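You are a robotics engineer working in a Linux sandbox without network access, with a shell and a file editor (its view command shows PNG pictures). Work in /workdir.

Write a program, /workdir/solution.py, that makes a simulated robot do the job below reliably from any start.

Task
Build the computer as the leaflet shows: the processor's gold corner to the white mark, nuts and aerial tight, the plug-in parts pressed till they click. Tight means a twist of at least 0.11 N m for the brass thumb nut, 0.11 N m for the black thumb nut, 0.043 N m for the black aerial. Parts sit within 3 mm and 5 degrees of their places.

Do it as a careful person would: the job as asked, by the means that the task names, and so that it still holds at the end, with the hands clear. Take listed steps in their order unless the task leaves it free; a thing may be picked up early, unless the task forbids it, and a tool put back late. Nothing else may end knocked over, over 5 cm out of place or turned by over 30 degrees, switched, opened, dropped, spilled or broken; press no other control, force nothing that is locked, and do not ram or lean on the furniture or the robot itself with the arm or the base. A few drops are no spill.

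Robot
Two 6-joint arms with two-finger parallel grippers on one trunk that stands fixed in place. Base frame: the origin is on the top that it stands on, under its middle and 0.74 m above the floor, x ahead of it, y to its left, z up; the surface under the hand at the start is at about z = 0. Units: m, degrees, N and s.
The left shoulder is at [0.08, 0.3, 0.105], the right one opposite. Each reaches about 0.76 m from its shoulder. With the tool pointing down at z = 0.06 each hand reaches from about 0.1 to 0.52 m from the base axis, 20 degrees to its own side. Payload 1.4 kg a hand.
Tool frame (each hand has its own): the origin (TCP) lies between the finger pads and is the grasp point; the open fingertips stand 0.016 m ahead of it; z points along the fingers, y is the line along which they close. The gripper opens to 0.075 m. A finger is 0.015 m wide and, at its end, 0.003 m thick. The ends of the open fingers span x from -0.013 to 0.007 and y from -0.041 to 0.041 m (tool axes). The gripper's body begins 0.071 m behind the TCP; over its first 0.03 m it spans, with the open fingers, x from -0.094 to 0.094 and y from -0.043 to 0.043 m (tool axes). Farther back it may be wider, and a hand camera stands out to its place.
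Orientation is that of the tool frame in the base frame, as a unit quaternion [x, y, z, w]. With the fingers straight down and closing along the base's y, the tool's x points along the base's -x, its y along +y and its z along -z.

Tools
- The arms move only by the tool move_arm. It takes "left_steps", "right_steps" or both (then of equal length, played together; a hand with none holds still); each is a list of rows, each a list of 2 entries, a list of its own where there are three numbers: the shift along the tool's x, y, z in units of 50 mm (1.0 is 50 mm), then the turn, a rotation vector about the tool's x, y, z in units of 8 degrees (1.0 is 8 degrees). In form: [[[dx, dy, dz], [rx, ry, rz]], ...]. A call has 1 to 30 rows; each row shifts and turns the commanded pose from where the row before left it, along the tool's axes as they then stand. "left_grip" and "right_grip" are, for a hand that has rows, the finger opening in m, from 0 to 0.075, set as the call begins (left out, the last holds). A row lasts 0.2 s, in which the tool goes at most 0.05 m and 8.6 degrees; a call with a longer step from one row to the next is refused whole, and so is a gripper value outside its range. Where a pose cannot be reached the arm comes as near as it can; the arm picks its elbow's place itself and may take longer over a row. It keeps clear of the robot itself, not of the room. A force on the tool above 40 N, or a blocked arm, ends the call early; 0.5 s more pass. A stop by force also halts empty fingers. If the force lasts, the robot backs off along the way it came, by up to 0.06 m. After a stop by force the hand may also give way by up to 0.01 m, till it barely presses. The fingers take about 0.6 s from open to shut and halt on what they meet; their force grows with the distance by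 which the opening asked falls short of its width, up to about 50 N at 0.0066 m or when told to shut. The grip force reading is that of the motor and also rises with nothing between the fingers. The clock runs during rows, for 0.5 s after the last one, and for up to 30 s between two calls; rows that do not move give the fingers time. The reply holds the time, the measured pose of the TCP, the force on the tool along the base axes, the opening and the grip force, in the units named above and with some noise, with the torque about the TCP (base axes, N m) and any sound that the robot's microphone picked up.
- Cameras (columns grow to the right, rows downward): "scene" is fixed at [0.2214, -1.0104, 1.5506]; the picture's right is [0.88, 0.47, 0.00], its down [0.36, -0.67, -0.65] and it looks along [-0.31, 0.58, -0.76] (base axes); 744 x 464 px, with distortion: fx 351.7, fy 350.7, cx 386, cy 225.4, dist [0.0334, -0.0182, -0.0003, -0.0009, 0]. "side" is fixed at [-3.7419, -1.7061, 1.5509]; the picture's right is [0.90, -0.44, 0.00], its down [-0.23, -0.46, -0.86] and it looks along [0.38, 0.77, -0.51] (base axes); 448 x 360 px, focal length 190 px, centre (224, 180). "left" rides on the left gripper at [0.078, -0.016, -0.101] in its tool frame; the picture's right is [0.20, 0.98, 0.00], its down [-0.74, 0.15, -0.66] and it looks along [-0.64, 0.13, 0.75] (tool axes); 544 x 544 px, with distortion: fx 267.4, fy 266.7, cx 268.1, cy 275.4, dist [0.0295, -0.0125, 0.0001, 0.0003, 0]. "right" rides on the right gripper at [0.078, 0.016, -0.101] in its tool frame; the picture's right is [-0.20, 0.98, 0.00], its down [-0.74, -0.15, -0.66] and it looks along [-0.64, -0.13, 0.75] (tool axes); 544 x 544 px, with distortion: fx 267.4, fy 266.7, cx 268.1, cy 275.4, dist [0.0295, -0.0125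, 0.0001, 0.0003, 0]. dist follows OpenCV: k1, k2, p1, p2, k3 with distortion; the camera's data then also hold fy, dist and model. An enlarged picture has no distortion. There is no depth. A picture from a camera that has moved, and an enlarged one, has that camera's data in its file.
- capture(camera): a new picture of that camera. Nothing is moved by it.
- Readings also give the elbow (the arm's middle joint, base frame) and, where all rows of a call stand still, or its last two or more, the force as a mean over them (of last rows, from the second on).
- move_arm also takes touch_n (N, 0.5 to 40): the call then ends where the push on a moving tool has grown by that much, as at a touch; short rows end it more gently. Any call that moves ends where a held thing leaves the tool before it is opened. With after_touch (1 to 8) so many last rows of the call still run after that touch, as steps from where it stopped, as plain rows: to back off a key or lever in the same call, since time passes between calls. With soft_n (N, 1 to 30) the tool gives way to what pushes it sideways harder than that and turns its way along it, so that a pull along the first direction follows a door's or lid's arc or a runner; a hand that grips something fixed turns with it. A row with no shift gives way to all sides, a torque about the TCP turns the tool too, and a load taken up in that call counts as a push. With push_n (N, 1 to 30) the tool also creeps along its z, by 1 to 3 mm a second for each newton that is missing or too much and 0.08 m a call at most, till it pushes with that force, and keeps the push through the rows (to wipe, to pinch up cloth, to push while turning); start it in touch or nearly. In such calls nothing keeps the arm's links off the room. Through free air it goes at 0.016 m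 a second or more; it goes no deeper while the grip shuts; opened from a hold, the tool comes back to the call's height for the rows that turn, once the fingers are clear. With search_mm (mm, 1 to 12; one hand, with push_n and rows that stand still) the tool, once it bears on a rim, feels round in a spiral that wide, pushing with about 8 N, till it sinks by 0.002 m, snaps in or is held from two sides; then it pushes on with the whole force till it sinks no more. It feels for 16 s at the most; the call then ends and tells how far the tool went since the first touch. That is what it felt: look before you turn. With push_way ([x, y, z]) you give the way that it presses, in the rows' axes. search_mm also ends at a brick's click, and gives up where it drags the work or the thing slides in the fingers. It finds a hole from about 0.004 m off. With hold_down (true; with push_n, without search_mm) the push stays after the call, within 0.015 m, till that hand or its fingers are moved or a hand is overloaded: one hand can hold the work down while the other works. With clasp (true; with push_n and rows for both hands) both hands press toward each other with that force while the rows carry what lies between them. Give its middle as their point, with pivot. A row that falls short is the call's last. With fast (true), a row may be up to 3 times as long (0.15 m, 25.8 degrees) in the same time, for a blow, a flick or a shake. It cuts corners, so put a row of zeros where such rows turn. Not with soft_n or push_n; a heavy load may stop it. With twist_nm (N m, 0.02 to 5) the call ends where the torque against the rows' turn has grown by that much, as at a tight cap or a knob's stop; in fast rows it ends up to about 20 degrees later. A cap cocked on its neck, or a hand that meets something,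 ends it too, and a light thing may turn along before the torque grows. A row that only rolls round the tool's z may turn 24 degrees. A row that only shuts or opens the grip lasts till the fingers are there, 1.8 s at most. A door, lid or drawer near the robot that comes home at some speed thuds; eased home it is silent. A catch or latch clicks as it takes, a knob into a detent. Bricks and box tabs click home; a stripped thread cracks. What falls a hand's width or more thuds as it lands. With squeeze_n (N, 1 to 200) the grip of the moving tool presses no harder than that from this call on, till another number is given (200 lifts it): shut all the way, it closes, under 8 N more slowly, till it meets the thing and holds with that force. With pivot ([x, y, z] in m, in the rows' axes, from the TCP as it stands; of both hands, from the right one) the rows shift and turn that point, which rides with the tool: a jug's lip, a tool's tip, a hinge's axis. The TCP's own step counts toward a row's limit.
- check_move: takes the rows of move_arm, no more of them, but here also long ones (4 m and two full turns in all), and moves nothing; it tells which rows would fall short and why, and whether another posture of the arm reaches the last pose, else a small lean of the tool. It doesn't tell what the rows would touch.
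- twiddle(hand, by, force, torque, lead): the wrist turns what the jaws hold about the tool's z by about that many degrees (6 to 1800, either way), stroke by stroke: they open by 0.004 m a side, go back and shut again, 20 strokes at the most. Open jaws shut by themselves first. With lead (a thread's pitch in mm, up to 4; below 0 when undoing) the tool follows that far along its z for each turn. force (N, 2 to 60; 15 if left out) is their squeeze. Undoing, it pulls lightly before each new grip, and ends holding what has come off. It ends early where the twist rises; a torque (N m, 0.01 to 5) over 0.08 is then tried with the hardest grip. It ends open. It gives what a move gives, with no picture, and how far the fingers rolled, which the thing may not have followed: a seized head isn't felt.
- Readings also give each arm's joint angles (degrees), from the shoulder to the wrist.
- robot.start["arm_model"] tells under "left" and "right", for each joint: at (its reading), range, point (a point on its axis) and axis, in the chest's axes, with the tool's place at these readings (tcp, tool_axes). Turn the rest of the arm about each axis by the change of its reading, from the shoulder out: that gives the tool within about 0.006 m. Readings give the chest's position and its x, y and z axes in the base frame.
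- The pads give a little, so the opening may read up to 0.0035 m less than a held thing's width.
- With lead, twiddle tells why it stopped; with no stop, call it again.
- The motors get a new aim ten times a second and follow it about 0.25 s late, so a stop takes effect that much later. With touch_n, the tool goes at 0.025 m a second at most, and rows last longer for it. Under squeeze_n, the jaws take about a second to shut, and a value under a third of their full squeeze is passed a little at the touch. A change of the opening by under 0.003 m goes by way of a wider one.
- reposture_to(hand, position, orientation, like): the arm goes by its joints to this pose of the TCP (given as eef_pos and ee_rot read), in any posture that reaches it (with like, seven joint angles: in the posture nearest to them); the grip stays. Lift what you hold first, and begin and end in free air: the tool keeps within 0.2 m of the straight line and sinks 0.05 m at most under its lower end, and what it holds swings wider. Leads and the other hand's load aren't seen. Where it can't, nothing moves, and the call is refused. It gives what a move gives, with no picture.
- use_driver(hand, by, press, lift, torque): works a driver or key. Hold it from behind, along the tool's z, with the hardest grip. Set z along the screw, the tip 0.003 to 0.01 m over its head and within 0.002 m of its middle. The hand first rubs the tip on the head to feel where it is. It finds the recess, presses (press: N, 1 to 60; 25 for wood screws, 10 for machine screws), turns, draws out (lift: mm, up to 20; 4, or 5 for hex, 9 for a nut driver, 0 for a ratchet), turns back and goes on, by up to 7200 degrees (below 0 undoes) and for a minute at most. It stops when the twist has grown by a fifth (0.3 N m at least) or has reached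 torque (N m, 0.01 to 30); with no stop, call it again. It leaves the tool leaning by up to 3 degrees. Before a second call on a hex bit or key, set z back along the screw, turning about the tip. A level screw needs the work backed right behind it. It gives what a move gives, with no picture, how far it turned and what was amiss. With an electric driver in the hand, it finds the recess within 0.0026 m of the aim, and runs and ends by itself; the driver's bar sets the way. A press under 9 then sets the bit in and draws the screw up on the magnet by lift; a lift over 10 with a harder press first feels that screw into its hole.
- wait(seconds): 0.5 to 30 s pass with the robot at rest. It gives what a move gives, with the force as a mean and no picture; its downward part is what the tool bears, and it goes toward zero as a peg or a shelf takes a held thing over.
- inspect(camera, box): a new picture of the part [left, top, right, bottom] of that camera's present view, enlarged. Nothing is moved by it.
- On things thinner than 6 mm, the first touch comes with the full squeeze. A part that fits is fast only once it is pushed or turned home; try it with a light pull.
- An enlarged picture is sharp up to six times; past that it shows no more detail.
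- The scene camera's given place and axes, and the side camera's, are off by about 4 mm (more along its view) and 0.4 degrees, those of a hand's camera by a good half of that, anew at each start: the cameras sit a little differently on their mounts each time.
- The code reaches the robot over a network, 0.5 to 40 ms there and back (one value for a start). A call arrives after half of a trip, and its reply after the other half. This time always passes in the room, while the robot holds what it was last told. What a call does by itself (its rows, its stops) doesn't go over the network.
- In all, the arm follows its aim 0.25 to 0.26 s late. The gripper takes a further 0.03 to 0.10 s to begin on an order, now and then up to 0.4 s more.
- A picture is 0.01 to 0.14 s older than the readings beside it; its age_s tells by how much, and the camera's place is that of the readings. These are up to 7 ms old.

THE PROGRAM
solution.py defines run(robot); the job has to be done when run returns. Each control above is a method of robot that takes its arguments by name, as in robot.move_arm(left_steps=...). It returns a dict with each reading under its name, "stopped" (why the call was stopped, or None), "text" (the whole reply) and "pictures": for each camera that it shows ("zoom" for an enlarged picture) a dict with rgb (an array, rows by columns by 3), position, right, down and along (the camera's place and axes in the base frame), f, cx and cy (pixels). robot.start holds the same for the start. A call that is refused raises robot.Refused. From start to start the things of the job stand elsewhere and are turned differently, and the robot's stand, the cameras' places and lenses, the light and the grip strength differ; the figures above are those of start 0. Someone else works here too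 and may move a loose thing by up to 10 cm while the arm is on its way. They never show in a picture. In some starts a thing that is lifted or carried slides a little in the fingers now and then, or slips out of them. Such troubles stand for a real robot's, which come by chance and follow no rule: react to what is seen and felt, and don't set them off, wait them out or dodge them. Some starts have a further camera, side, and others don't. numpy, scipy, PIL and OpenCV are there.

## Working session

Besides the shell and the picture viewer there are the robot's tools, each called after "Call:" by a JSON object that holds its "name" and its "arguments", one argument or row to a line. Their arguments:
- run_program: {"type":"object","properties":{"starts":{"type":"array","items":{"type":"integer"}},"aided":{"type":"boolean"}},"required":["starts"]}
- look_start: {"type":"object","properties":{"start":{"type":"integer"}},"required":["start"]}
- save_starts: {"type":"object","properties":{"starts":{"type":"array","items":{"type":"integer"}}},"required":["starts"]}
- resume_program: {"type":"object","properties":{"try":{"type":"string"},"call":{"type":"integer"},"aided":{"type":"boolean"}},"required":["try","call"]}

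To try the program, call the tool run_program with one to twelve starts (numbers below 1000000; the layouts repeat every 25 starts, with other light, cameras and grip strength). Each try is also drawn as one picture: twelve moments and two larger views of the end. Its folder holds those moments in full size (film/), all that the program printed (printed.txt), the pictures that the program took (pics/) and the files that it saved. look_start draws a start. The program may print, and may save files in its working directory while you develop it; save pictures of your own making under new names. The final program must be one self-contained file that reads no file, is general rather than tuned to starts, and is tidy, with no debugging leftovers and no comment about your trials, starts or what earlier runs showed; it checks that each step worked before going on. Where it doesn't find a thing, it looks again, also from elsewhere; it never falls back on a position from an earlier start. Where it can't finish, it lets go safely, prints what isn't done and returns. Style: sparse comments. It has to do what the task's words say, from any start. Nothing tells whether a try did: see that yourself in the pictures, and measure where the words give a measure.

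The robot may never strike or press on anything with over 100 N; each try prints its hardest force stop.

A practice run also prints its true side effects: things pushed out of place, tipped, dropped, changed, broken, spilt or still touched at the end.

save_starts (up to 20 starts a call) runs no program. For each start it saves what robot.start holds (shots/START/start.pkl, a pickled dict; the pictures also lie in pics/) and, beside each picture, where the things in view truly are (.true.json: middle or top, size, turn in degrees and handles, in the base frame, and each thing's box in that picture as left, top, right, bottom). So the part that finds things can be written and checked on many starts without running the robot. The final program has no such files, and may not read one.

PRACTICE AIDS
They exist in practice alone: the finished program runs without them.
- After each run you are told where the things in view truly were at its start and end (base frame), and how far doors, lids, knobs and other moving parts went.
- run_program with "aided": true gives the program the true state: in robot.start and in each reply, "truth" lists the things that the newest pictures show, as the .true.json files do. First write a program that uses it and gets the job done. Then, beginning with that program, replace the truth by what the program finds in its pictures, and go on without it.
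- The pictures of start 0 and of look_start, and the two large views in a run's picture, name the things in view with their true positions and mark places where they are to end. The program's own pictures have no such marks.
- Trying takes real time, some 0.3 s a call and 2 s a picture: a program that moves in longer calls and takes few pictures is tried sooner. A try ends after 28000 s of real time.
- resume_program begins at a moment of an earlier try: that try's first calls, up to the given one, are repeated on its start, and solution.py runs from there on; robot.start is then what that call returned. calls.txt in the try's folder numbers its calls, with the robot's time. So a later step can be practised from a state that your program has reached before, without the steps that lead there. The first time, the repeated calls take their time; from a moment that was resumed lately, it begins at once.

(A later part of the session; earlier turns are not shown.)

```bash
cd /workdir; cat src/f_arm.py src/g_scene.py
```

```text
# ---------------------------------------------------------------- arms

SLACK = np.array([0.6, 0.6, 0.08]) * DEG
FRICTION = 0.28 * DEG
CRAMPED, ROOMY = 140, 190  # mm from the arm's foot


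class Trouble(Exception):
    """A step did not go as it should."""


class Arm:
    def __init__(self, robot, side, things):
        self.robot, self.side, self.things = robot, side, things
        self.outward = 1 if side == "left" else -1
        self.chain = Chain(robot.start["arm_model"][side], np.array(robot.start["chest position"]))
        self.calibration = Calibration(self.chain)
        self.shift = np.eye(4)
        self.trim = np.zeros(6)
        self.heard = ""
        self.parked = False
        self.absorb(robot.start)
        self.command = self.joints.copy()
        picture = robot.start["pictures"][side]
        axes = Rotation.from_matrix(np.array([picture["right"], picture["down"], picture["along"]]).T)
        self.mount = inv(self.chain.forward(self.joints)) @ pose(picture["position"], axes.as_matrix())
        self.lens = View(picture, np.eye(4))

    def absorb(self, reply):
        reading = pose(reply[f"{self.side}_eef_pos"], Rotation.from_quat(reply[f"{self.side}_ee_rot"]).as_matrix())
        rounded = np.array(reply[f"{self.side}_joint angles"])[MOVING_JOINTS] * DEG
        exact = self.chain.inverse(reading, rounded)
        self.joints = rounded if exact is None else exact
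        self.opening = reply[f"{self.side}_opening"]
        self.force = np.array(reply[f"{self.side}_contact_force"])
        self.torque = np.array(reply[f"{self.side}_ft_torque"])
        self.heard += reply.get("text", "")
        self.refresh()

    def refresh(self):
        self.place = self.shift @ self.calibration.tool(self.joints)

    def load(self):
        return [thing for thing in self.things if thing.base is self]

    def surroundings(self, *without):
        return [thing for thing in self.things if thing.place is not None and thing.base is not self and thing not in without]

    def solve(self, tool, seed=None):
        joints = self.calibration.joints(inv(self.shift) @ tool, seed)
        return joints if joints is not None and self.chain.margin(joints) > 0 else None

    def eased(self, tool):
        """Joint angles for a pose, with the tool leaning outward as far as that takes."""
        axis = unit(np.cross(tool[:3, 3] - self.chain.points[0], UP))
        for lean in range(0, 75, 3):
            joints = self.solve(pose(tool[:3, 3], rot(axis * lean * DEG) @ tool[:3, :3]))
            if joints is not None and self.chain.margin(joints) > 1.5:
                return joints
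        return None

    def between(self, stations, pace, swing=7):
        """Joint angles through the stations, at most pace millimetres and swing degrees a row."""
        path = []
        for a, b in zip(stations, stations[1:]):
            speed = max(np.linalg.norm(self.chain.jacobian(joints)[:3] @ (b - a)) for joints in (a, (a + b) / 2, b))
            turn = max(np.linalg.norm(self.chain.jacobian(joints)[3:] @ (b - a)) for joints in (a, b))
            count = int(max(speed / MM / pace, turn / DEG / swing, np.abs(b - a).max() / DEG / (1.3 * swing))) + 1
            path += [a + (b - a) * (k + 1) / count for k in range(count)]
        return path

    def rows(self, path):
        poses = [self.chain.forward(joints) for joints in [self.command, *path]]
        steps = [twist_between(a, b) for a, b in zip(poses, poses[1:])]
        return {f"{self.side}_steps": [[(step[:3] / 0.05).round(6).tolist(), (step[3:] / DEG / 8).round(6).tolist()] for step in steps]}

    def allows(self, stations):
        """Whether the arm stays clear of the robot itself on its way through the stations."""
        path = self.between([self.command, *stations], 40, 20)
        path = path[::-1 - len(path) // 30][::-1]
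        return "would meet" not in self.robot.check_move(**self.rows(path))["text"]

    def send(self, stations, pace=30, rest=2, grip=None, **options):
        """Commands the joints through the stations."""
        path = self.between([self.command, *stations], pace, 21 if options.get("fast") else 7)
        path += [[self.command, *stations][-1]] * rest
        if grip is not None:
            options[f"{self.side}_grip"] = float(np.clip(grip * MM, 0, 0.075))
        while path:
            reply = self.robot.move_arm(**self.rows(path[:30]), **options)
            self.command, path = path[:30][-1], path[30:]
            self.absorb(reply)
            if reply["stopped"] or "out of reach" in reply["text"]:
                self.regain()
                path[:1] = self.between([self.command, *path[:1]], pace)
            for part in self.load():
                if self.opening < 3 * MM:
                    part.base = part.local = None
                    raise Trouble(f"the {part.name} slipped out of the fingers")
            if reply["stopped"] and (self.load() or "left the tool" not in reply["stopped"]):
                raise Trouble(f"the {self.side} arm was stopped")

    def regain(self):
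        """Makes the commanded pose known again after a stop."""
        self.command, reading = self.joints, self.chain.forward(self.joints)
        with contextlib.suppress(self.robot.Refused):
            self.absorb(self.robot.reposture_to(hand=self.side, position=reading[:3, 3].tolist(),
                                                orientation=Rotation.from_matrix(reading[:3, :3]).as_quat().tolist(),
                                                like=np.insert(self.joints / DEG, 2, 0).tolist()))

    def go(self, *tools, **options):
        """Moves in straight lines through the poses."""
        stations, last = [], self.shift @ self.calibration.tool(self.command - self.trim)
        for tool in tools:
            step = twist_between(last, tool)
            count = int(max(np.linalg.norm(step[:3]) / (10 * MM), np.linalg.norm(step[3:]) / (6.8 * DEG))) + 1
            for k in range(count):
                stations.append(self.solve(nudged(last, step * (k + 1) / count), (stations or [self.command])[-1]))
                if stations[-1] is None:
                    raise Trouble(f"the {self.side} arm cannot reach that far")
            last = tool
        self.send([joints + self.trim for joints in stations], **options)

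    def grip(self, opening, **options):
        self.send([], rest=5, grip=opening, **options)

    def climb(self, joints, height, straight=False):
        """Joint angles on the way up to a height, which unless straight swings away from the arm's own foot."""
        tool, stations = self.shift @ self.calibration.tool(joints), [joints]
        start, outward = tool[2, 3] / MM, unit((tool[:3, 3] - self.chain.points[0]) * [1, 1, 0])
        if start < height:
            for level in np.linspace(start, height, int((height - start) / 20) + 2)[1:]:
                aside = 0 if straight else np.clip(2 * (level - max(start, 60)), 0, max(ROOMY - self.radius(tool[:3, 3]), 0))
                swing = rot(np.cross(outward, UP) * np.clip(-outward @ tool[:3, 2], 0, 0.25 * aside * DEG))
                stations.append(self.eased(pose(tool[:3, 3] + (outward * aside + UP * (level - start)) * MM, swing @ tool[:3, :3])))
        return [station for station in stations if station is not None]

    def approach(self, tool):
        """Joint angles on the way down to a pose, if there are any."""
        low, high = self.solve(tool), self.eased(raised(tool, 45))
        return [] if low is None or high is None else [*self.climb(high, 180)[::-1], low]

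    def swept(self, stations, points):
        """Where points of the hand, and the wrist's motor, pass on the way through the stations."""
        return np.vstack([np.vstack([apply(self.calibration.tool(joints), points), self.chain.motor(joints)[::2]])
                          for joints in self.between([stations[0], *stations], 15)])

    def travel(self, tool, grip=None):
        """Goes up, over whatever is in the way, and down to the pose."""
        self.shift = np.eye(4)
        self.refresh()
        goal = self.solve(tool)
        goal = self.eased(tool) if goal is None else goal
        if goal is None:
            raise Trouble(f"the {self.side} arm cannot reach that far")
        points = np.vstack([hand_points(0.075)[::3], *(apply(part.local, part.shape.points) for part in self.load())])
        for height in (90, 120, 150, 180, 220, 260):
            up, down = self.climb(self.joints, height), self.climb(goal, height)
            swept = self.swept([up[-1], down[-1]], points)
            if swept[:, 2].min() > 60 * MM and clearance(swept, self.surroundings()) > 22 and self.allows([*up, down[-1]]):
                break
        self.trim = self.sag(goal) - self.drag(goal)
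        self.parked = False
        pace = 30 if min(self.radius(end[:3, 3]) for end in (self.place, tool)) > CRAMPED else 12
        legs = [(up[1:], 0, None), (down[::-1], 3, grip)] if grip and up[1:] else [(up[1:] + down[::-1], 3, grip)]
        for stations, rest, opening in legs:
            self.send([joints + self.trim for joints in stations], pace, rest, opening)

    def strain(self, joints, force, point):
        """The offsets of the joints' commands that exert an upward force at a point in the tool's axes."""
        lever = self.chain.forward(joints)[:3, :3] @ point
        return self.chain.jacobian(joints).T @ np.r_[UP, np.cross(lever, UP)] * force / STIFFNESS

    def drag(self, joints):
        """The offsets of the joints' commands that overcome their friction on the way up."""
        return FRICTION * np.tanh(2 * np.linalg.solve(self.chain.jacobian(joints), np.r_[UP, 0, 0, 0]))

    def sag(self, joints):
        return sum((self.strain(joints, part.weight, part.local[:3, 3]) for part in self.load()), np.zeros(6))

    def steer(self, tool, point, free=True):
        """Trims the command so that a point in the tool's axes comes to rest where it would with the tool at this pose."""
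        miss = apply(tool, point) - apply(self.place, point)
        turn = rotvec(tool[:3, :3] @ self.place[:3, :3].T)
        turn = (turn - turn.clip(-SLACK, SLACK)) * [free, free, 1]
        wanted = np.r_[miss.clip(-4 * MM, 4 * MM) * [1, 1, 0.8 * free] - np.cross(turn, self.place[:3, :3] @ point), turn]
        self.trim = (self.trim + 0.7 * np.linalg.solve(self.chain.jacobian(self.joints), wanted)).clip(-5 * DEG, 5 * DEG)
        return miss / MM

    def settle(self, tool, point, heights, free=True):
        """Comes down to a pose in small steps, which keeps the joints' friction on one side; returns the last miss."""
        for height in heights:
            self.go(raised(tool, height), pace=6, rest=1)
            miss = self.steer(raised(tool, height), point, free)
            note("  settle", height, -miss, -rotvec(tool[:3, :3] @ self.place[:3, :3].T) / DEG, self.force)
            if not free and miss[2] < -2:
                break
        return miss

    def arrive(self, tool, point, tolerance):
        """Comes to rest at a pose, as nearly as it can; returns the miss."""
        miss = self.settle(tool, point, [0])
        for _ in range(7):
            if np.abs(miss).max() < tolerance:
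                break
            if miss[2] > tolerance:
                self.go(raised(tool, 7), pace=6, rest=0)
            miss = self.settle(tool, point, [0])
        return np.abs(miss).max()

    def above(self, tool, point):
        return (apply(self.place, point) - apply(tool, point))[2] / MM

    def press(self, tool, point, force):
        """Pushes straight down at a point in the tool's axes; returns how far that stays above its place."""
        joints = self.solve(raised(tool, self.above(tool, point)), self.joints)
        self.send([joints + self.trim + self.strain(joints, -force, point)], pace=4, rest=1)
        note("  press", force, (apply(self.place, point) - apply(tool, point)) / MM, -rotvec(tool[:3, :3] @ self.place[:3, :3].T) / DEG, self.force)
        return self.above(tool, point)

    def look(self, points=None, box=None):
        """A view from the hand's camera, enlarged round the points if any are given."""
        camera = self.place @ self.mount
        if points is not None:
            size = len(self.lens.rgb)
            pixels = self.lens.pixels(apply(inv(camera), points)).clip(0, size)
            half = np.clip(np.ptp(pixels, axis=0).max() / 2 + 25, 60, size / 2)
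            middle = np.clip((pixels.min(0) + pixels.max(0)) / 2, half, size - half)
            box = np.r_[middle - half, middle + half].round().tolist() if half < 0.4 * size else None
        if box is None:
            view = View(self.robot.capture(camera=self.side)["pictures"][self.side], camera)
        else:
            view = View(self.robot.inspect(camera=self.side, box=box)["pictures"]["zoom"], camera)
        view.mask_hand(self.mount, self.opening)
        view.arm, view.joints = self, self.joints
        return view

    def learn(self, view, thing, fit):
        """Improves the calibration by a sight of a thing that stands level and still."""
        level = at(*fit.place[:2, 3] / MM, thing.height, yaw_of(fit.place))
        self.calibration.add(thing.name, level, spread(30, 30, 1, 0.1, 0.1, 10), view.joints,
                             self.mount @ inv(view.camera) @ fit.place, fit.info)
        self.refresh()

    def calibrate_mount(self):
        self.grip(60)
        view = View(self.robot.inspect(camera=self.side, box=[170, 190, 370, 390])["pictures"]["zoom"], np.eye(4))
        fit = fit_edges([view], finger_shape(self.opening), inv(self.mount), spread(2, 2, 2, 0.25, 0.25, 0.25), 7)
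        if fit.share > 0.4:
            self.mount = inv(fit.place)

    def viewpoint(self, point, distance, yaw, lean):
        """The tool's pose that puts a point in the part of the picture which the fingers leave free."""
        tool = hand_pose(0, 0, 0, yaw, lean)
        for _ in range(3):
            tool[:3, 3] = point - tool[:3, :3] @ apply(self.mount, unit(np.array([0, -0.5, 1])) * distance * MM)
            joints = self.eased(tool)
            tool = tool if joints is None else self.shift @ self.calibration.tool(joints)
        return tool

    def radius(self, point):
        return np.linalg.norm((point - self.chain.points[0])[:2]) / MM

    def bearing(self, point):
        return np.arctan2(*(point - self.chain.points[0])[1::-1]) / DEG

    def polar(self, radius, bearing, height, lean=0, twist=0):
        return pose(self.chain.points[0] * [1, 1, 0], rot(UP * bearing * DEG)) @ hand_pose(radius, 0, height, twist, lean)

    def park(self):
        if not self.parked:
            self.travel(self.polar(200, 40 * self.outward, 200, 12))
        self.parked = True


# ---------------------------------------------------------------- finding things

TABLE = np.array([[0.03, -0.62], [0.58, 0.62]])
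LEAFLET = 0.52
SCAN = ((260, 25, 200), (160, 45, 145), (160, -15, 145), (160, -70, 145), (260, -5, 200), (260, -45, 200))
LEVEL = spread(20, 20, 1.5, 0.3, 0.3, 10)


class Scene:
    """What stands where."""

    def __init__(self, robot):
        self.frame = Thing("frame", frame_shape(), 8)
        self.stand = Thing("parts stand", stand_shape())
        self.board = Thing("main board", board_shape(), 23.6, 2.5)
        self.processor = Thing("processor", processor_shape(), 16)
        self.sink = Thing("heat sink", sink_shape(), weight=1.0)
        self.fan = Thing("fan", fan_shape())
        self.supply = Thing("power supply", supply_shape(), weight=3.5)
        self.brass = [Thing("brass nut", nut_shape(GOLD)) for _ in range(2)]
        self.black = [Thing("black nut", nut_shape(BLACK)) for _ in range(2)]
        self.memory = [Thing("memory stick", memory_shape(), base=self.stand, local=at(0, y, 8)) for y in (66, 30)]
        self.disks = [Thing("disk", disk_shape(), weight=1.0, base=self.stand, local=at(x, -38, 8)) for x in (24, 66)]
        self.card = Thing("network card", card_shape(), base=self.stand, local=at(-16, -38, 8) @ pose(rotation=rot([0, -3 * DEG, 0])))
        self.stick = Thing("boot stick", stick_shape(), base=self.stand, local=at(-64, -12, 8))
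        self.aerial = Thing("aerial", aerial_shape(), base=self.stand, local=at(-64, -62, 8))
        self.fixture = Thing("robot", fixture_shape(), local=np.eye(4))
        self.things = [self.frame, self.stand, self.board, self.processor, self.sink, self.fan, self.supply, *self.brass,
                       *self.black, *self.memory, *self.disks, self.card, self.stick, self.aerial, self.fixture]
        self.homes = {thing: thing.local for thing in self.things if thing.base is self.stand}
        self.supports = {self.board: rest_shape(), self.processor: block_shape()}
        self.left, self.right = (Arm(robot, side, self.things) for side in ("left", "right"))

    def around(self, thing):
        return [other for other in self.things if other is not thing and other.place is not None
                and np.linalg.norm(other.place[:3, 3] - thing.place[:3, 3]) < 0.25]

    def fit(self, views, thing, prior, reach, anchor=None):
        return fit_edges(views, thing.shape, thing.place, prior, reach, self.around(thing), anchor)

    def detail(self, view, thing):
        return view.detail(thing.shape, thing.place, [other for other in self.around(thing) if other.base is not thing])

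    def search(self, views, thing, area=TABLE, prior=LEVEL, count=12):
        """The best fit of a thing that stands anywhere in the area, if there is a good one."""
        before, best = (thing.base, thing.local), None
        taken = [other for other in self.things if other is not thing and other.base is None and other.place is not None
                 and other.shape.paint]
        places, grain = candidates(views, thing.shape, thing.height * MM, area, count, taken)
        for place in places:
            thing.put(place)
            for view in sorted(views, key=lambda view: -self.detail(view, thing))[:2]:
                thing.put(place)
                fit = self.fit([view], thing, prior, 4 * grain)
                thing.put(fit.place)
                fit.view = view
                if (fit.merit > (best.merit if best else 0.38) and self.detail(view, thing) > 0.35
                        and colour_share(view, thing.shape, fit.place) > 0.45
                        and clearance(apply(fit.place, thing.shape.centre[None]), taken) > 3):
                    best = fit
        thing.base, thing.local = before
        return best

    def find_frame(self, arm, view):
        """Finds the frame in a view whose tilt is not yet known."""
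        camera = view.camera
        for tilt in sorted(np.mgrid[-6:7:3, -6:7:3].reshape(2, -1).T, key=np.linalg.norm):
            view.camera = pose(camera[:3, 3], rot(np.r_[tilt, 0] * DEG) @ camera[:3, :3])
            fit = self.search([view], self.frame, prior=spread(30, 30, 15, 3, 3, 10), count=3)
            if fit and fit.share > 0.75:
                arm.learn(view, self.frame, fit)
                return True
        return False

    def calibrate(self, arm):
        """Looks round the table, and at the frame from several sides; returns the views of the table."""
        arm.travel(arm.polar(260, 0, 200))
        arm.calibrate_mount()
        views = self.scan(arm)
        if not self.find_frame(arm, views[-1]):
            arm.travel(arm.polar(220, -40 * arm.outward, 210))
            if not self.find_frame(arm, arm.look()):
                raise Trouble("the frame is not to be seen")
        for x, y, twist, lean in ((-40, -40, 0, 25), (-40, -30, 70, 0), (-40, -30, -70, 0), (-60, 10, 20, 5)):
            self.frame.put(arm.calibration.marks[self.frame.name][0])
            point = apply(self.frame.place, np.array([x, y + 30 * arm.outward, 0]) * MM)
            arm.travel(arm.viewpoint(point, 240, arm.bearing(point) + twist, lean))
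            view = arm.look()
            fit = self.fit([view], self.frame, spread(10, 10, 5, 2, 2, 3), 15)
            if fit.share > 0.7:
                arm.learn(view, self.frame, fit)
        arm.park()
        return views

    def scan(self, arm, turn=0):
        views = []
        for radius, bearing, height in SCAN:
            arm.travel(arm.polar(radius, (bearing + turn) * arm.outward, height), grip=75)
            views.append(arm.look())
        return views

    def survey(self):
        views = self.calibrate(self.left) + self.calibrate(self.right)
        self.left.calibration.agree(self.frame.name, self.frame.place)
        for thing in (self.board, self.stand, self.supply, self.sink, self.fan, self.processor, *self.brass, *self.black):
            for view in views:
                view.camera = view.arm.calibration.tool(view.joints) @ view.arm.mount
            large = thing in (self.board, self.stand)
            fit = self.search(views, thing, prior=spread(20, 20, 5, 1, 1, 10) if large else LEVEL)
            if fit:
                thing.put(fit.place)
                if large:
                    fit.view.arm.learn(fit.view, thing, fit)
                    thing.put(fit.view.arm.calibration.marks[thing.name][0])
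            note("found", thing.name, fit and fit.merit, fit and tp(thing.place))
        for nuts in (self.brass, self.black):
            nuts.sort(key=lambda nut: 0 if nut.place is None else -self.right.radius(nut.place[:3, 3]))

    def refine(self, views, thing, place):
        """Fits a thing to each view by itself, as no camera's pose is exact, and merges the fits."""
        lever = thing.shape.radius / MM * DEG
        thing.put(place)
        for reach in (2.5 + 4 * lever, 2.5, 2):
            prior = about(pose(thing.shape.centre), np.eye(4), spread(*[reach] * 3, *[reach / lever] * 3))
            fits = [self.fit([view], thing, prior, reach) for view in views]
            weights = [np.linalg.inv(np.linalg.inv(fit.info + prior) + np.linalg.inv(prior) / 8) for fit in fits]
            pull = sum(weight @ twist_between(thing.place, fit.place) for weight, fit in zip(weights, fits))
            thing.put(nudged(thing.place, np.linalg.solve(sum(weights), pull)))
        fits = [self.fit([view], thing, spread(1, 1, 1, 0.4, 0.4, 0.4), 2) for view in views]
        count = sum(fit.count for fit in fits)
        coloured = np.mean([colour_share(view, thing.shape, fit.place) for view, fit in zip(views, fits)]) > 0.4
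        return Fit(thing.place, count=count, merit=coloured * sum(fit.merit * fit.count for fit in fits) / (count + 10))

    def identify(self, views, thing, places):
        """The fits of a thing at the places and of their look-alikes, the best first."""
        fits = []
        for place, turn in itertools.product(places, thing.shape.lookalikes()):
            if not any(thing.shape.coincides(place @ turn, fit.place) for fit in fits):
                fits.append(self.refine(views, thing, place @ turn))
        return sorted(fits, key=lambda fit: (0.25 - fit.merit) * fit.count)

    def circle(self, arm, point, distance, points=None):
        """Views of a point from several sides, enlarged round the points if any are given."""
        aim, views = arm.polar(np.clip(arm.radius(point), 150, 430), arm.bearing(point), point[2] / MM)[:3, 3], []
        for twist, lean in ((70, 5), (0, 25), (0, 0), (-70, 5)):
            with contextlib.suppress(Trouble):
                arm.travel(arm.viewpoint(aim, distance, arm.bearing(aim) + twist, lean), grip=75)
                views.append(arm.look(points))
        if not views:
            raise Trouble(f"the {arm.side} arm cannot look there")
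        return views

    def examine(self, arm, thing, places):
        """Looks closely at the places, which lie together; tells whether the thing is there, and takes in how it lies."""
        shape, before = thing.shape, (thing.place, thing.base)
        views = self.circle(arm, apply(places[0], shape.centre), 215 + shape.radius / MM, apply(places[0], shape.points))
        fit = self.identify(views, thing, places)[0]
        note("examine", thing.name, fit.merit, fit.count, tp(fit.place))
        if fit.merit < 0.45:
            thing.put(*before)
        elif before[1] and shape.coincides(before[0], fit.place):
            thing.put(*before)
        else:
            thing.put(shape.rested(fit.place))
        return fit.merit >= 0.45

    def find(self, arm, thing):
        """Looks for a part that is not where it was: first nearby, then all over the arm's side of the table."""
        last = (arm if thing.place is None else thing).place[:3, 3] * [1, 1, 0]
        grid = [arm.polar(radius, bearing, 0)[:3, 3] for radius, step in ((170, 45), (330, 25)) for bearing in range(-2 * step, 3 * step, step)]
        for point in [last] + sorted(grid, key=lambda point: np.linalg.norm(point - last)):
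            thing.put(None)
            views = self.circle(arm, point, 270)
            fits = self.identify(views, thing, Hunt(views, thing.shape, arm.surroundings(self.fixture)).poses(point, 6))
            for _ in range(2):
                note("find", thing.name, *([fits[0].merit, fits[0].count, tp(fits[0].place)] if fits else []))
                thing.put(None)
                near = [fit for fit in fits if np.linalg.norm(apply(fit.place - fits[0].place, thing.shape.centre)) < thing.shape.radius]
                if near and near[0].merit > 0.4 and self.examine(arm, thing, [fit.place for fit in near[:4]]):
                    return
                fits = [fit for fit in fits if fit not in near]
        raise Trouble(f"the {thing.name} is not to be seen")

    def find_stand(self, arm, stand):
        for turn in (0, 12, -12):
            fit = self.search(self.scan(arm, turn), stand)
            if fit:
                stand.put(fit.place)
                return
        raise Trouble(f"the {stand.name} is not to be seen")
```

```bash
cd /workdir; cat src/g_scene2.py src/h_work.py
```

```text
# ---------------------------------------------------------------- choosing grips

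X, Y, Z = rot(UP * 90 * DEG), np.eye(3), rot([90 * DEG, 0, 0])
STEEP = -0.55
AWKWARD = 35
SLANTS = [quarter + angle for quarter in range(0, 360, 90) for angle in (0, 15, 30, 42, 48, 60, 75)]


@dataclasses.dataclass
class Grip:
    tool: np.ndarray  # in the part's frame
    width: float
    opening: float
    spare: bool = False  # only good for moving the part about
    cost: float = 0.0
    aside: float = 0.0  # how far the closing fingers draw the part

    def points(self):
        """Points all over the hand as it shuts."""
        return np.vstack([hand_points(opening * MM) for opening in np.arange(self.opening, self.width, -25)])


@dataclasses.dataclass
class Spot:
    """Where a part is taken or left."""

    place: np.ndarray
    base: Thing = None
    cost: float = 0.0
    period: int = 360  # it may be turned by multiples of this
    final: bool = False


@dataclasses.dataclass
class Move:
    cost: float = np.inf  # of the pick
    grip: Grip = None
    start: np.ndarray = None
    end: Spot = None


@dataclasses.dataclass
class Handling:
    """How a part is gripped and fitted, in millimetres and degrees."""

    width: float
    point: tuple  # between the fingertips, in the part's frame
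    yaws: tuple
    leans: tuple
    rise: float  # how far above its seat it first meets the mouth
    room: float = 10.0  # how much wider the fingers open
    lift: float = 20.0  # frees it from where it stood
    tolerance: float = 1.8
    clicks: bool = False
    turns: float = 0.0  # of its thread
    squeeze: float = 200.0  # N with which it is tightened
    twist: float = 0.0  # N m to which it is tightened
    pinches: tuple = ()  # width, axis and point of each way to take it when it lies badly
    asides: tuple = ()  # how far it may stand off the middle of the fingers, where the robot's own body is in the way
    stowed: tuple = ()  # the shifts along its x and turns about its y with which it fits into the stand

    @property
    def opening(self):
        return min(self.width + self.room, 75)

    @property
    def inside(self):
        return max(self.rise - 3.5, 0.7)

    def grips(self):
        return [Grip(hand_pose(*self.point, yaw, lean), self.width, self.opening) for lean in self.leans for yaw in self.yaws]

    def spare_grips(self, shape):
        """Grips from all sides, none so deep that the fingertips stand out beyond the part."""
        grips = [Grip(at(short) @ hand_pose(*self.point, 0, lean) @ at(y=aside), self.width, self.opening + 2 * abs(aside),
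                      True, 2.5 + short, aside) for aside in self.asides for lean in (-22, -27, -32, -38) for short in (0, 4)]
        for (width, axis, point), yaw, slant in itertools.product(self.pinches, (0, 180), SLANTS):
            tool = at(*point) @ pose(rotation=axis) @ hand_pose(0, 0, 0, yaw, slant)
            tips, way = apply(tool, FINGERTIP), np.abs(tool[:3, 2])
            beyond = np.where(tool[:3, 2] > 0, tips - shape.corners.max(0), shape.corners.min(0) - tips).max(0) + 0.3 * MM
            back = max(*(beyond[way > -STEEP] / way[way > -STEEP]), 0)
            grip = Grip(tool @ pose(-UP * back), width, min(width + 12, 75), True, 2.5)
            if shape.distance(apply(grip.tool, hand_points(grip.opening * MM))) > 1.5 * MM:
                grips.append(grip)
        return grips


def cheapest_way(costs, starts):
    """The spot and grip of each pick and release on the way from one of the first spots to the last."""
    onward = stop = np.r_[np.full(len(costs) - 1, np.inf), 0]
    for _ in range(5):
        held = costs + onward[:, None]
        lying = costs + held.min(0)
        onward = np.minimum(stop, lying.min(1))
    steps, spot = [], onward[:starts].argmin()
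    while onward[spot] < stop[spot]:
        grip = lying[spot].argmin()
        steps += [(spot, grip), (spot := starts + held[starts:, grip].argmin(), grip)]
    return steps


def stances(shape):
    """The ways in which a shape stands on the table, and what their wobble costs."""
    found = []
    for turn, yaw in itertools.product(QUARTER_TURNS, (0, 30, 60)):
        place = shape.grounded(pose(rotation=turn) @ pose(-shape.centre))
        corners = apply(place, shape.corners)
        wobble = corners[:, 2].max() / np.ptp(corners[corners[:, 2] < 1.5 * MM, :2], axis=0).min()
        if wobble < 12 and not any(shape.coincides(at(yaw=yaw) @ place, other.place) for other in found):
            found.append(Spot(at(yaw=yaw) @ place, cost=wobble / 2))
    return found


class Planner(Scene):
    """Finds the easiest way to get a part into the grip in which it is fitted."""

    def __init__(self, robot):
        super().__init__(robot)
        self.balked = []

    def awkwardness(self, arm, part, grip, place, lift):
        """How little room the joints and the hand have with the part at a place, and at some height above it."""
        tool = place @ grip.tool
        if tool[2, 2] > STEEP or abs(tool[2, 1]) > 0.6:
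            return np.inf
        hand = apply(tool, grip.points)
        if (hand[:, 2] + grip.points[:, 2] / 20).min() < min(part.shape.lowest(place), 0):
            return np.inf
        low = arm.solve(tool)
        high = None if low is None else arm.solve(raised(tool, lift), low)
        if high is None:
            return np.inf
        hand = np.vstack([hand, hand + UP * lift * MM, arm.chain.motor(low)])
        room, own_room = clearance(hand, arm.surroundings(part)), clearance(hand, [self.fixture])
        if room < -2.5:
            return np.inf
        cramped = (30 - own_room) / 8 + max(170 - arm.radius(apply(tool, -0.15 * UP)), 0) / 40
        leaning = 4 * (1 + tool[2, 2]) + 8 * abs(tool[2, 1]) + 10 * ((hand[:, 0] - 0.7 * hand[:, 2]).max() > LEAFLET)
        tight = 6 / (0.1 + min(map(arm.chain.margin, (low, high)))) + 6 / (0.3 + max(room, 0)) - 15 * min(room, 0)
        tried = 25 * sum(np.abs(apply(other - tool, grip.points)).max() < 40 * MM for other in self.balked)
        return tight + cramped + leaning + tried

    def rests(self, arm, part, handling):
        """Where a part may be put down on its way: on the freest spots of the table, or in the stand."""
        def crowding(centre):
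            rings = [np.c_[ring(part.shape.radius + gap * MM, 60), np.full(60, gap / 3 * MM)] for gap in (0, 20, 50, 90)]
            return sum(1 / (1 + max(clearance(centre[:3, 3] + points, arm.surroundings(part)), 0)) / 3 ** k for k, points in enumerate(rings))

        grid = [arm.polar(radius, bearing, 0) for radius in (220, 250, 190, 160) for bearing in sorted(range(-70, 71, 10), key=abs)]
        centres = []
        for centre in sorted((at(*tool[:2, 3] / MM, 0, yaw_of(tool)) for tool in grid), key=crowding):
            if len(centres) < 3 and all(np.linalg.norm((centre - other)[:2, 3]) > 50 * MM for other in centres):
                centres.append(centre)
        poses = stances(part.shape)
        rests = [Spot(centre @ stance.place, None, stance.cost + cost, part.shape.period)
                 for centre in centres for cost in [3 + 50 * crowding(centre)] for stance in poses]
        for shift, angle in handling.stowed:
            turn = at(shift) @ pose(rotation=rot([0, angle * DEG, 0]))
            rests.append(Spot(self.stand.place @ self.homes[part] @ turn @ pose(-part.shape.foot(turn)), self.stand, 6, part.shape.period))
        return rests

    def peril(self, arm, part, grip, place):
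        """The cost of how near the arm comes to the robot's own body, and to other things as it swings clear of that."""
        def passes(spare):
            nearer = at(*unit(arm.chain.points[0, :2] - tool[:2, 3]) * spare) @ tool
            way = arm.approach(nearer)
            return way and arm.allows([*arm.climb(arm.joints, 180), *way])

        tool = place @ grip.tool
        if arm.radius(tool[:3, 3]) < CRAMPED and abs(arm.opening / MM - grip.opening) > 4:
            arm.park()
            arm.grip(grip.opening)
        if not passes(1):
            return np.inf
        swings = arm.radius(tool[:3, 3]) < ROOMY and arm.approach(tool)[:-2]
        room = clearance(arm.swept(swings, grip.points), arm.surroundings(part, self.fixture)) if swings else 30
        return np.inf if room < 5 else max(20 - room, 0) + (0 if passes(10) else 3 if passes(5) else 12)

    def appraise(self, arm, part, grip, spot, lift):
        """Yields ever more exact costs of a grip at a spot, each with the best of the places there that look the same."""
        twins = [spot.place @ at(yaw=yaw) for yaw in range(0, 360, spot.period)]
        costs = [spot.cost + self.awkwardness(arm, part, grip, twin, lift) for twin in twins]
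        place = twins[np.argmin(costs)]
        yield min(costs), place
        yield min(costs) + (0 if spot.final else self.peril(arm, part, grip, place)), place

    def plan(self, arm, part, handling, goal):
        """The first move on the easiest way to the goal; only promising moves are appraised."""
        shape = part.shape
        grips = handling.grips() + handling.spare_grips(shape)
        starts = [Spot(part.place @ at(yaw=yaw)) for yaw in range(0, 360, shape.period)]
        spots = [*starts, *self.rests(arm, part, handling), Spot(goal, period=shape.period, final=True)]
        ways = np.array([start.place[:3, :3] @ grip.tool[:3, 2] for grip in grips for start in starts]) @ part.place[:3, :3]
        steep = np.array([(ways @ spot.place[2, :3]).reshape(len(grips), -1).min(1) < STEEP for spot in spots])
        costs = np.where(steep, np.add.outer([spot.cost for spot in spots], [grip.cost for grip in grips]), np.inf)
        costs[-1, [grip.spare for grip in grips]] = np.inf
        stages, appraisals, places = np.zeros(costs.shape, int), {}, {}
        while steps := cheapest_way(costs, len(starts)):
            step = min(steps, key=lambda step: stages[step])
            spot, grip = spots[step[0]], grips[step[1]]
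            if stages[step] == 2:
                note("choose", part.name, np.array([costs[s] for s in steps]).round(1), tp(grip.tool @ pose(PINCH) @ inv(pose(rotation=DOWN))), (arm.solve(places[step] @ grip.tool) / DEG).round(), *([tp(places[steps[1]])] if len(steps) > 2 else []), int((stages > 0).sum()), int((stages > 1).sum()))
                return Move(costs[step], grip, places[step], dataclasses.replace(spots[steps[1][0]], place=places[steps[1]]))
            lift = handling.rise + 9 if spot.final else handling.lift + 6
            costs[step], places[step] = next(appraisals.setdefault(step, self.appraise(arm, part, grip, spot, lift)))
            stages[step] += 1
        return Move()


# ---------------------------------------------------------------- picking and placing

class Work(Planner):
    """Moving parts about."""

    def __init__(self, robot):
        super().__init__(robot)
        self.grasp = self.origin = None
        self.handlings = {}

    def spot(self, arm, part):
        """Looks at a part from above its grip; returns it, or what it stands on, if that is missing."""
        views = [arm.look(apply(part.place, part.shape.points))]
        if part.base is None:
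            centre = pose(apply(part.place, part.shape.centre))
            fit = self.fit(views, part, about(centre, part.place, spread(8, 8, 1.2, 0.1, 0.1, 4)), 12)
            fit.merit *= colour_share(views[0], part.shape, fit.place) > 0.4
        else:
            views.insert(0, arm.look())
            if not self.align(arm, views, part.base) and part.base is self.stand:
                return self.stand
            stocked = part.base is self.stand
            fit = self.fit(views, part, spread(0.5, 0.5, 0.05, 0.05, 0.05, 0.5) if stocked else spread(3, 3, 2, 1, 1, 3), 3 if stocked else 8)
        note("spot", part.name, fit.share, fit.merit, tw(twist_between(part.place, fit.place)))
        if fit.merit < 0.36:
            return part
        part.put(fit.place, part.base)
        return None

    def grab(self, arm, part, handling, grip):
        """Lifts a part; returns what is missing instead, if anything is."""
        top = (apply(part.place, part.shape.points)[:, 2].max() - apply(part.place @ grip.tool, PINCH)[2]) / MM + 8
        arm.travel(raised(part.place @ grip.tool, max(40, top + 15)), grip=grip.opening)
        missing = self.spot(arm, part)
        if missing:
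            return missing
        tool = part.place @ grip.tool
        stages = [raised(tool @ at(y=-height * tool[2, 1]), height) for height in (top + 7, *np.linspace(top + 3, 2, int(top / 12) + 2))]
        stages = [stage for stage in stages if arm.solve(raised(stage, 3)) is not None]
        if not stages:
            raise Trouble(f"the {part.name} is out of reach")
        way = arm.climb(arm.solve(raised(stages[0], 3)), arm.place[2, 3] / MM - 5, straight=True)
        arm.send([joints + arm.trim for joints in way[::-1]], pace=12, rest=0)
        for stage in stages:
            arm.settle(stage, PINCH, [0])
        if arm.arrive(raised(tool, -0.7 * grip.spare), PINCH, 0.9 if grip.spare else handling.tolerance) > 3 + 2 * grip.spare:
            self.balked.append(tool)
            raise Trouble(f"something is in the way at the {part.name}")
        arm.grip(0, squeeze_n=200)
        slide = twist_between(tool, arm.place)
        note("shut", arm.opening / MM, tw(slide))
        if not -4 < arm.opening / MM - grip.width < 2:
            self.balked.append(tool)
            if part.base is None and part not in self.supports:
                part.put(None)
            raise Trouble(f"the fingers missed the {part.name}")
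        if part in self.supports:
            self.things.append(Thing("support", self.supports.pop(part), local=part.place))
        self.origin = Spot(part.place if part.base else inv(arm.shift) @ part.place, part.base)
        part.base, part.local = arm, inv(nudged(grip.tool @ at(y=-grip.aside), slide * [1, 0, 1, 0, 1, 0]))
        self.grasp = part.local
        arm.trim += arm.sag(arm.joints) + 2 * arm.drag(arm.joints)
        arm.settle(tool, part.local[:3, 3], np.array([0.25, 1]) * handling.lift)
        return None

    def lay(self, arm, part, handling, spot):
        """Sets the held part down, or feels it into its well of the stand."""
        if spot.base is self.stand:
            stowing = dataclasses.replace(handling, rise=handling.lift - 8, clicks=False)
            tool, point = next(self.offers(arm, part, stowing, spot.base, spot.place))
        else:
            arm.travel(raised(spot.place @ inv(part.local), handling.lift + 8))
            self.sight(arm, part, spot.base)
            tool, point = spot.place @ inv(part.local), apply(part.local, part.shape.foot(spot.place))
            arm.settle(tool, point, handling.lift + np.array([2, 0, -2]))
        arm.settle(tool, point, np.arange(arm.above(tool, point) - 4, -10, -3), free=False)
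        part.put(spot.place, spot.base)
        self.withdraw(arm, arm.opening / MM + 12)

    def make_room(self, arm, part, handling, goal):
        """Moves the loose part aside that is most in the way of gripping another; tells whether there was one."""
        loose = {other: other.place for other in arm.surroundings(part) if other.base is None and other in self.handlings}
        for other in loose:
            other.put(None)
        move = self.plan(arm, part, handling, goal)
        for other, place in loose.items():
            other.put(place)
        if move.cost > AWKWARD:
            return False
        swept = arm.swept(arm.approach(move.start @ move.grip.tool), move.grip.points)
        if clearance(swept, loose) > 8:
            return False
        other = min(loose, key=lambda other: clearance(swept, [other]))
        rests = [spot for spot in self.rests(arm, other, self.handlings[other]) if spot.base is None and spot.place[2, 2] > 0.99]
        rest = min(rests, key=lambda spot: spot.cost - clearance(swept, [Thing(other.name, other.shape, local=spot.place)]))
        note("ROOM", other.name, tp(rest.place))
        self.lay(arm, other, self.handlings[other], Spot(self.pick(arm, other, self.handlings[other], rest.place, clearing=False)))
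        return True

    def pick(self, arm, part, handling, goal, clearing=True):
        """Picks a part up, wherever it has got to and however it lies; returns the goal as it suits the grip."""
        (self.right if arm is self.left else self.left).park()
        missing = (part.base or part) if part.place is None else None
        for _ in range(9):
            if missing:
                (self.find_stand if missing is self.stand else self.find)(arm, missing)
            move, missing = self.plan(arm, part, handling, goal), None
            if move.cost > AWKWARD and clearing and self.make_room(arm, part, handling, goal):
                continue
            if move.grip is None:
                part.put(None)
                raise Trouble(f"there is no way to grip the {part.name}")
            part.put(move.start, part.base)
            missing = self.grab(arm, part, handling, move.grip)
            if not missing and move.end.final:
                return move.end.place
            if not missing:
                self.lay(arm, part, handling, move.end)
                if move.start[2, 2] < 0.99 and not self.examine(arm, part, [part.place]):
                    missing = part
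        raise Trouble(f"the {part.name} could not be picked up")

    def align(self, arm, views, base):
        """Corrects the hand's pose by where the first of the views shows base; tells whether it does."""
        fits = [self.fit(views[:1], base, about(arm.place, base.place, spread(*doubt)), reach, arm.shift @ base.place)
                for doubt, reach in (((3, 3, 2, 0.3, 0.3, 1), 7), ((8, 8, 2, 0.3, 0.3, 1), 18))]
        fit = fits[int(fits[1].merit > fits[0].merit + 0.03)]
        before = arm.place
        if fit.merit > 0.47:
            arm.shift = base.place @ inv(fit.place) @ arm.shift
            arm.refresh()
            for view in views:
                view.camera = arm.place @ arm.mount
        note("base", fits[0].merit, fits[1].merit, tw(twist_between(before, arm.place)))
        return fit.merit > 0.47

    def sight(self, arm, part, base):
        """Finds out where the hand is above base, and how it holds the part, which may have slid in the fingers."""
        views = [arm.look()]
        outline = views[0].outline(part.shape, part.place)[0]
        if len(outline) and part is not self.board:
            views.append(arm.look(apply(part.place, outline)))
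        if base:
            self.align(arm, views, base)
        part.local, pinch, ray = self.grasp, arm.place @ pose(PINCH), unit(PINCH - arm.mount[:3, 3])
        depth = np.r_[ray, 0, 0, 0] / (0.12 * MM)
        held = self.fit(views, part, about(pinch, part.place, spread(1, 0.3, 1, 0.1, 0.1, 0.3) + np.outer(depth, depth)), 4)
        slid = self.fit(views, part, about(pinch, part.place, spread(5, 0.3, 5, 0.3, 6, 0.3)), 12)
        shift, turn = np.split(twist_between(pinch, slid.place @ inv(part.place) @ pinch), 2)
        size = np.linalg.norm([np.cross(shift, ray) / (2 * MM), shift / (4 * MM), turn / (4 * DEG)], axis=1).max()
        note("held", held.merit, tw(twist_between(pinch, held.place @ inv(part.place) @ pinch)), slid.merit, tw(np.r_[shift, turn]), "SLID" * bool(1 < size < 5 and slid.merit > held.merit + 0.04 * (1 + size)))
        part.put(slid.place if 1 < size < 5 and slid.merit > held.merit + 0.04 * (1 + size) else held.place, arm)

    def enter(self, arm, tool, point, handling):
        """Lowers a held part onto the mouth of its seat and slides it about there; tells whether it went in."""
        arm.settle(tool, point, handling.rise + np.array([4.5, 3.5, 2.5]))
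        arm.settle(tool, point, handling.rise + np.array([1.5, 0.5, -0.5, -2, -4]), free=False)
        firm = 7 if handling.clicks else 2.5
        wiggle = [(at(), 2.5)] * 3 + [(at(*offset), 2.5) for offset in ring(1.3, 7)] + [(at(), k * firm) for k in (1, 1.5, 2)]
        wiggle += [(at(*offset, 0, (-0.7, 0.7)[k % 2]), firm) for k, offset in enumerate(ring(2.2, 10))] + [(at(), 2 * firm)]
        for offset, force in wiggle:
            if arm.above(tool, point) < handling.inside or "snap" in arm.heard:
                return True
            aim = pose(apply(tool, point)) @ offset @ pose(-apply(tool, point)) @ tool
            arm.press(aim, point, force)
            arm.steer(aim, point, free=False)
        return arm.above(tool, point) < max(handling.inside + 1.2, 3)

    def offers(self, arm, part, handling, base, goal):
        """Yields each time that the held part has entered its seat; lifts it out again for the next time."""
        rise, foot, arm.heard = handling.rise, part.shape.foot(goal), ""
        arm.travel(raised(goal @ inv(part.local), rise + 16))
        self.sight(arm, part, base)
        for offset in [(0, 0)] * 2 + ring(1.2, 5):
            arm.settle(goal @ inv(part.local), apply(part.local, foot), rise + np.array([9, 6]))
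            self.sight(arm, part, base)
            tool, point, trim = at(*offset) @ goal @ inv(part.local), apply(part.local, foot), arm.trim.copy()
            truth(self, part)
            if self.enter(arm, tool, point, handling):
                yield pose((apply(arm.place, point) - apply(tool, point)) * [1, 1, 0]) @ tool, point
            note("MISSED", offset)
            arm.trim = trim
            arm.go(raised(tool, arm.above(tool, point)), raised(tool, rise + 12), pace=4, rest=0)
        raise Trouble(f"the {part.name} does not go in")

    def withdraw(self, arm, opening):
        arm.send([arm.joints], pace=8, rest=0)
        arm.grip(opening, squeeze_n=200)
        arm.trim = arm.drag(arm.joints)
        arm.send([joints + arm.trim for joints in arm.climb(arm.joints, arm.place[2, 3] / MM + 40, straight=True)[1:]], pace=10)

    def sits(self, arm, part, goal, tilt=0.2):
        """Looks at a part that the hand has left, if need be again from higher up; tells whether it is in its place."""
        for _ in range(2):
            views = [arm.look(), arm.look(apply(part.place, part.shape.points))]
            self.align(arm, views, part.base)
            fit = self.fit(views, part, spread(1.5, 1.5, 0.7, tilt, tilt, 1), 4, goal)
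            part.put(fit.place, part.base)
            miss = twist_between(goal, part.place)
            note("check", part.name, fit.merit, tw(miss))
            truth(self, part)
            if (fit.merit > 0.3 and np.linalg.norm(miss[:3]) < 3 * MM and abs(miss[5]) < 3 * DEG
                    and np.linalg.norm(miss[3:5]) < min(2.2 * DEG, 2.4 * MM / part.shape.radius)):
                return True
            self.withdraw(arm, arm.opening / MM)
        return False

    def mount(self, arm, part, handling, base, seat):
        """Fits a part into its seat on base."""
        goal = self.pick(arm, part, handling, base.place @ seat)
        for tool, point in self.offers(arm, part, handling, base, goal):
            arm.settle(tool, point, np.r_[np.arange(arm.above(tool, point) - 4, 0, -4), -1], free=False)
            for force in (4, 4, 7, 10, 13, 16, 19) if handling.clicks else (4, 4, 7):
                height = arm.press(tool, point, force)
                if "snap" in arm.heard:
                    break
            arm.press(tool, point, 0)
            if "snap" in arm.heard if handling.clicks else height < 3:
                break
        part.put(part.place, base)
        self.withdraw(arm, handling.opening)
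        if handling.clicks:
            note("sits", self.sits(arm, part, goal))
            part.put(goal, base)
        elif not self.sits(arm, part, goal, 3):
            raise Trouble(f"the {part.name} does not sit right")

    def let_go(self, arm, opening):
        """Frees the hand after trouble: what it holds goes back where it came from, or else straight down."""
        for part in arm.load():
                return self.lay(arm, part, self.handlings[part], self.origin)
        for part in arm.load():
                arm.settle(arm.place, part.local[:3, 3], -np.arange(4, arm.place[2, 3] / MM, 4), free=False)
            part.put(part.place)
            self.withdraw(arm, max(opening, arm.opening / MM + 6))
```

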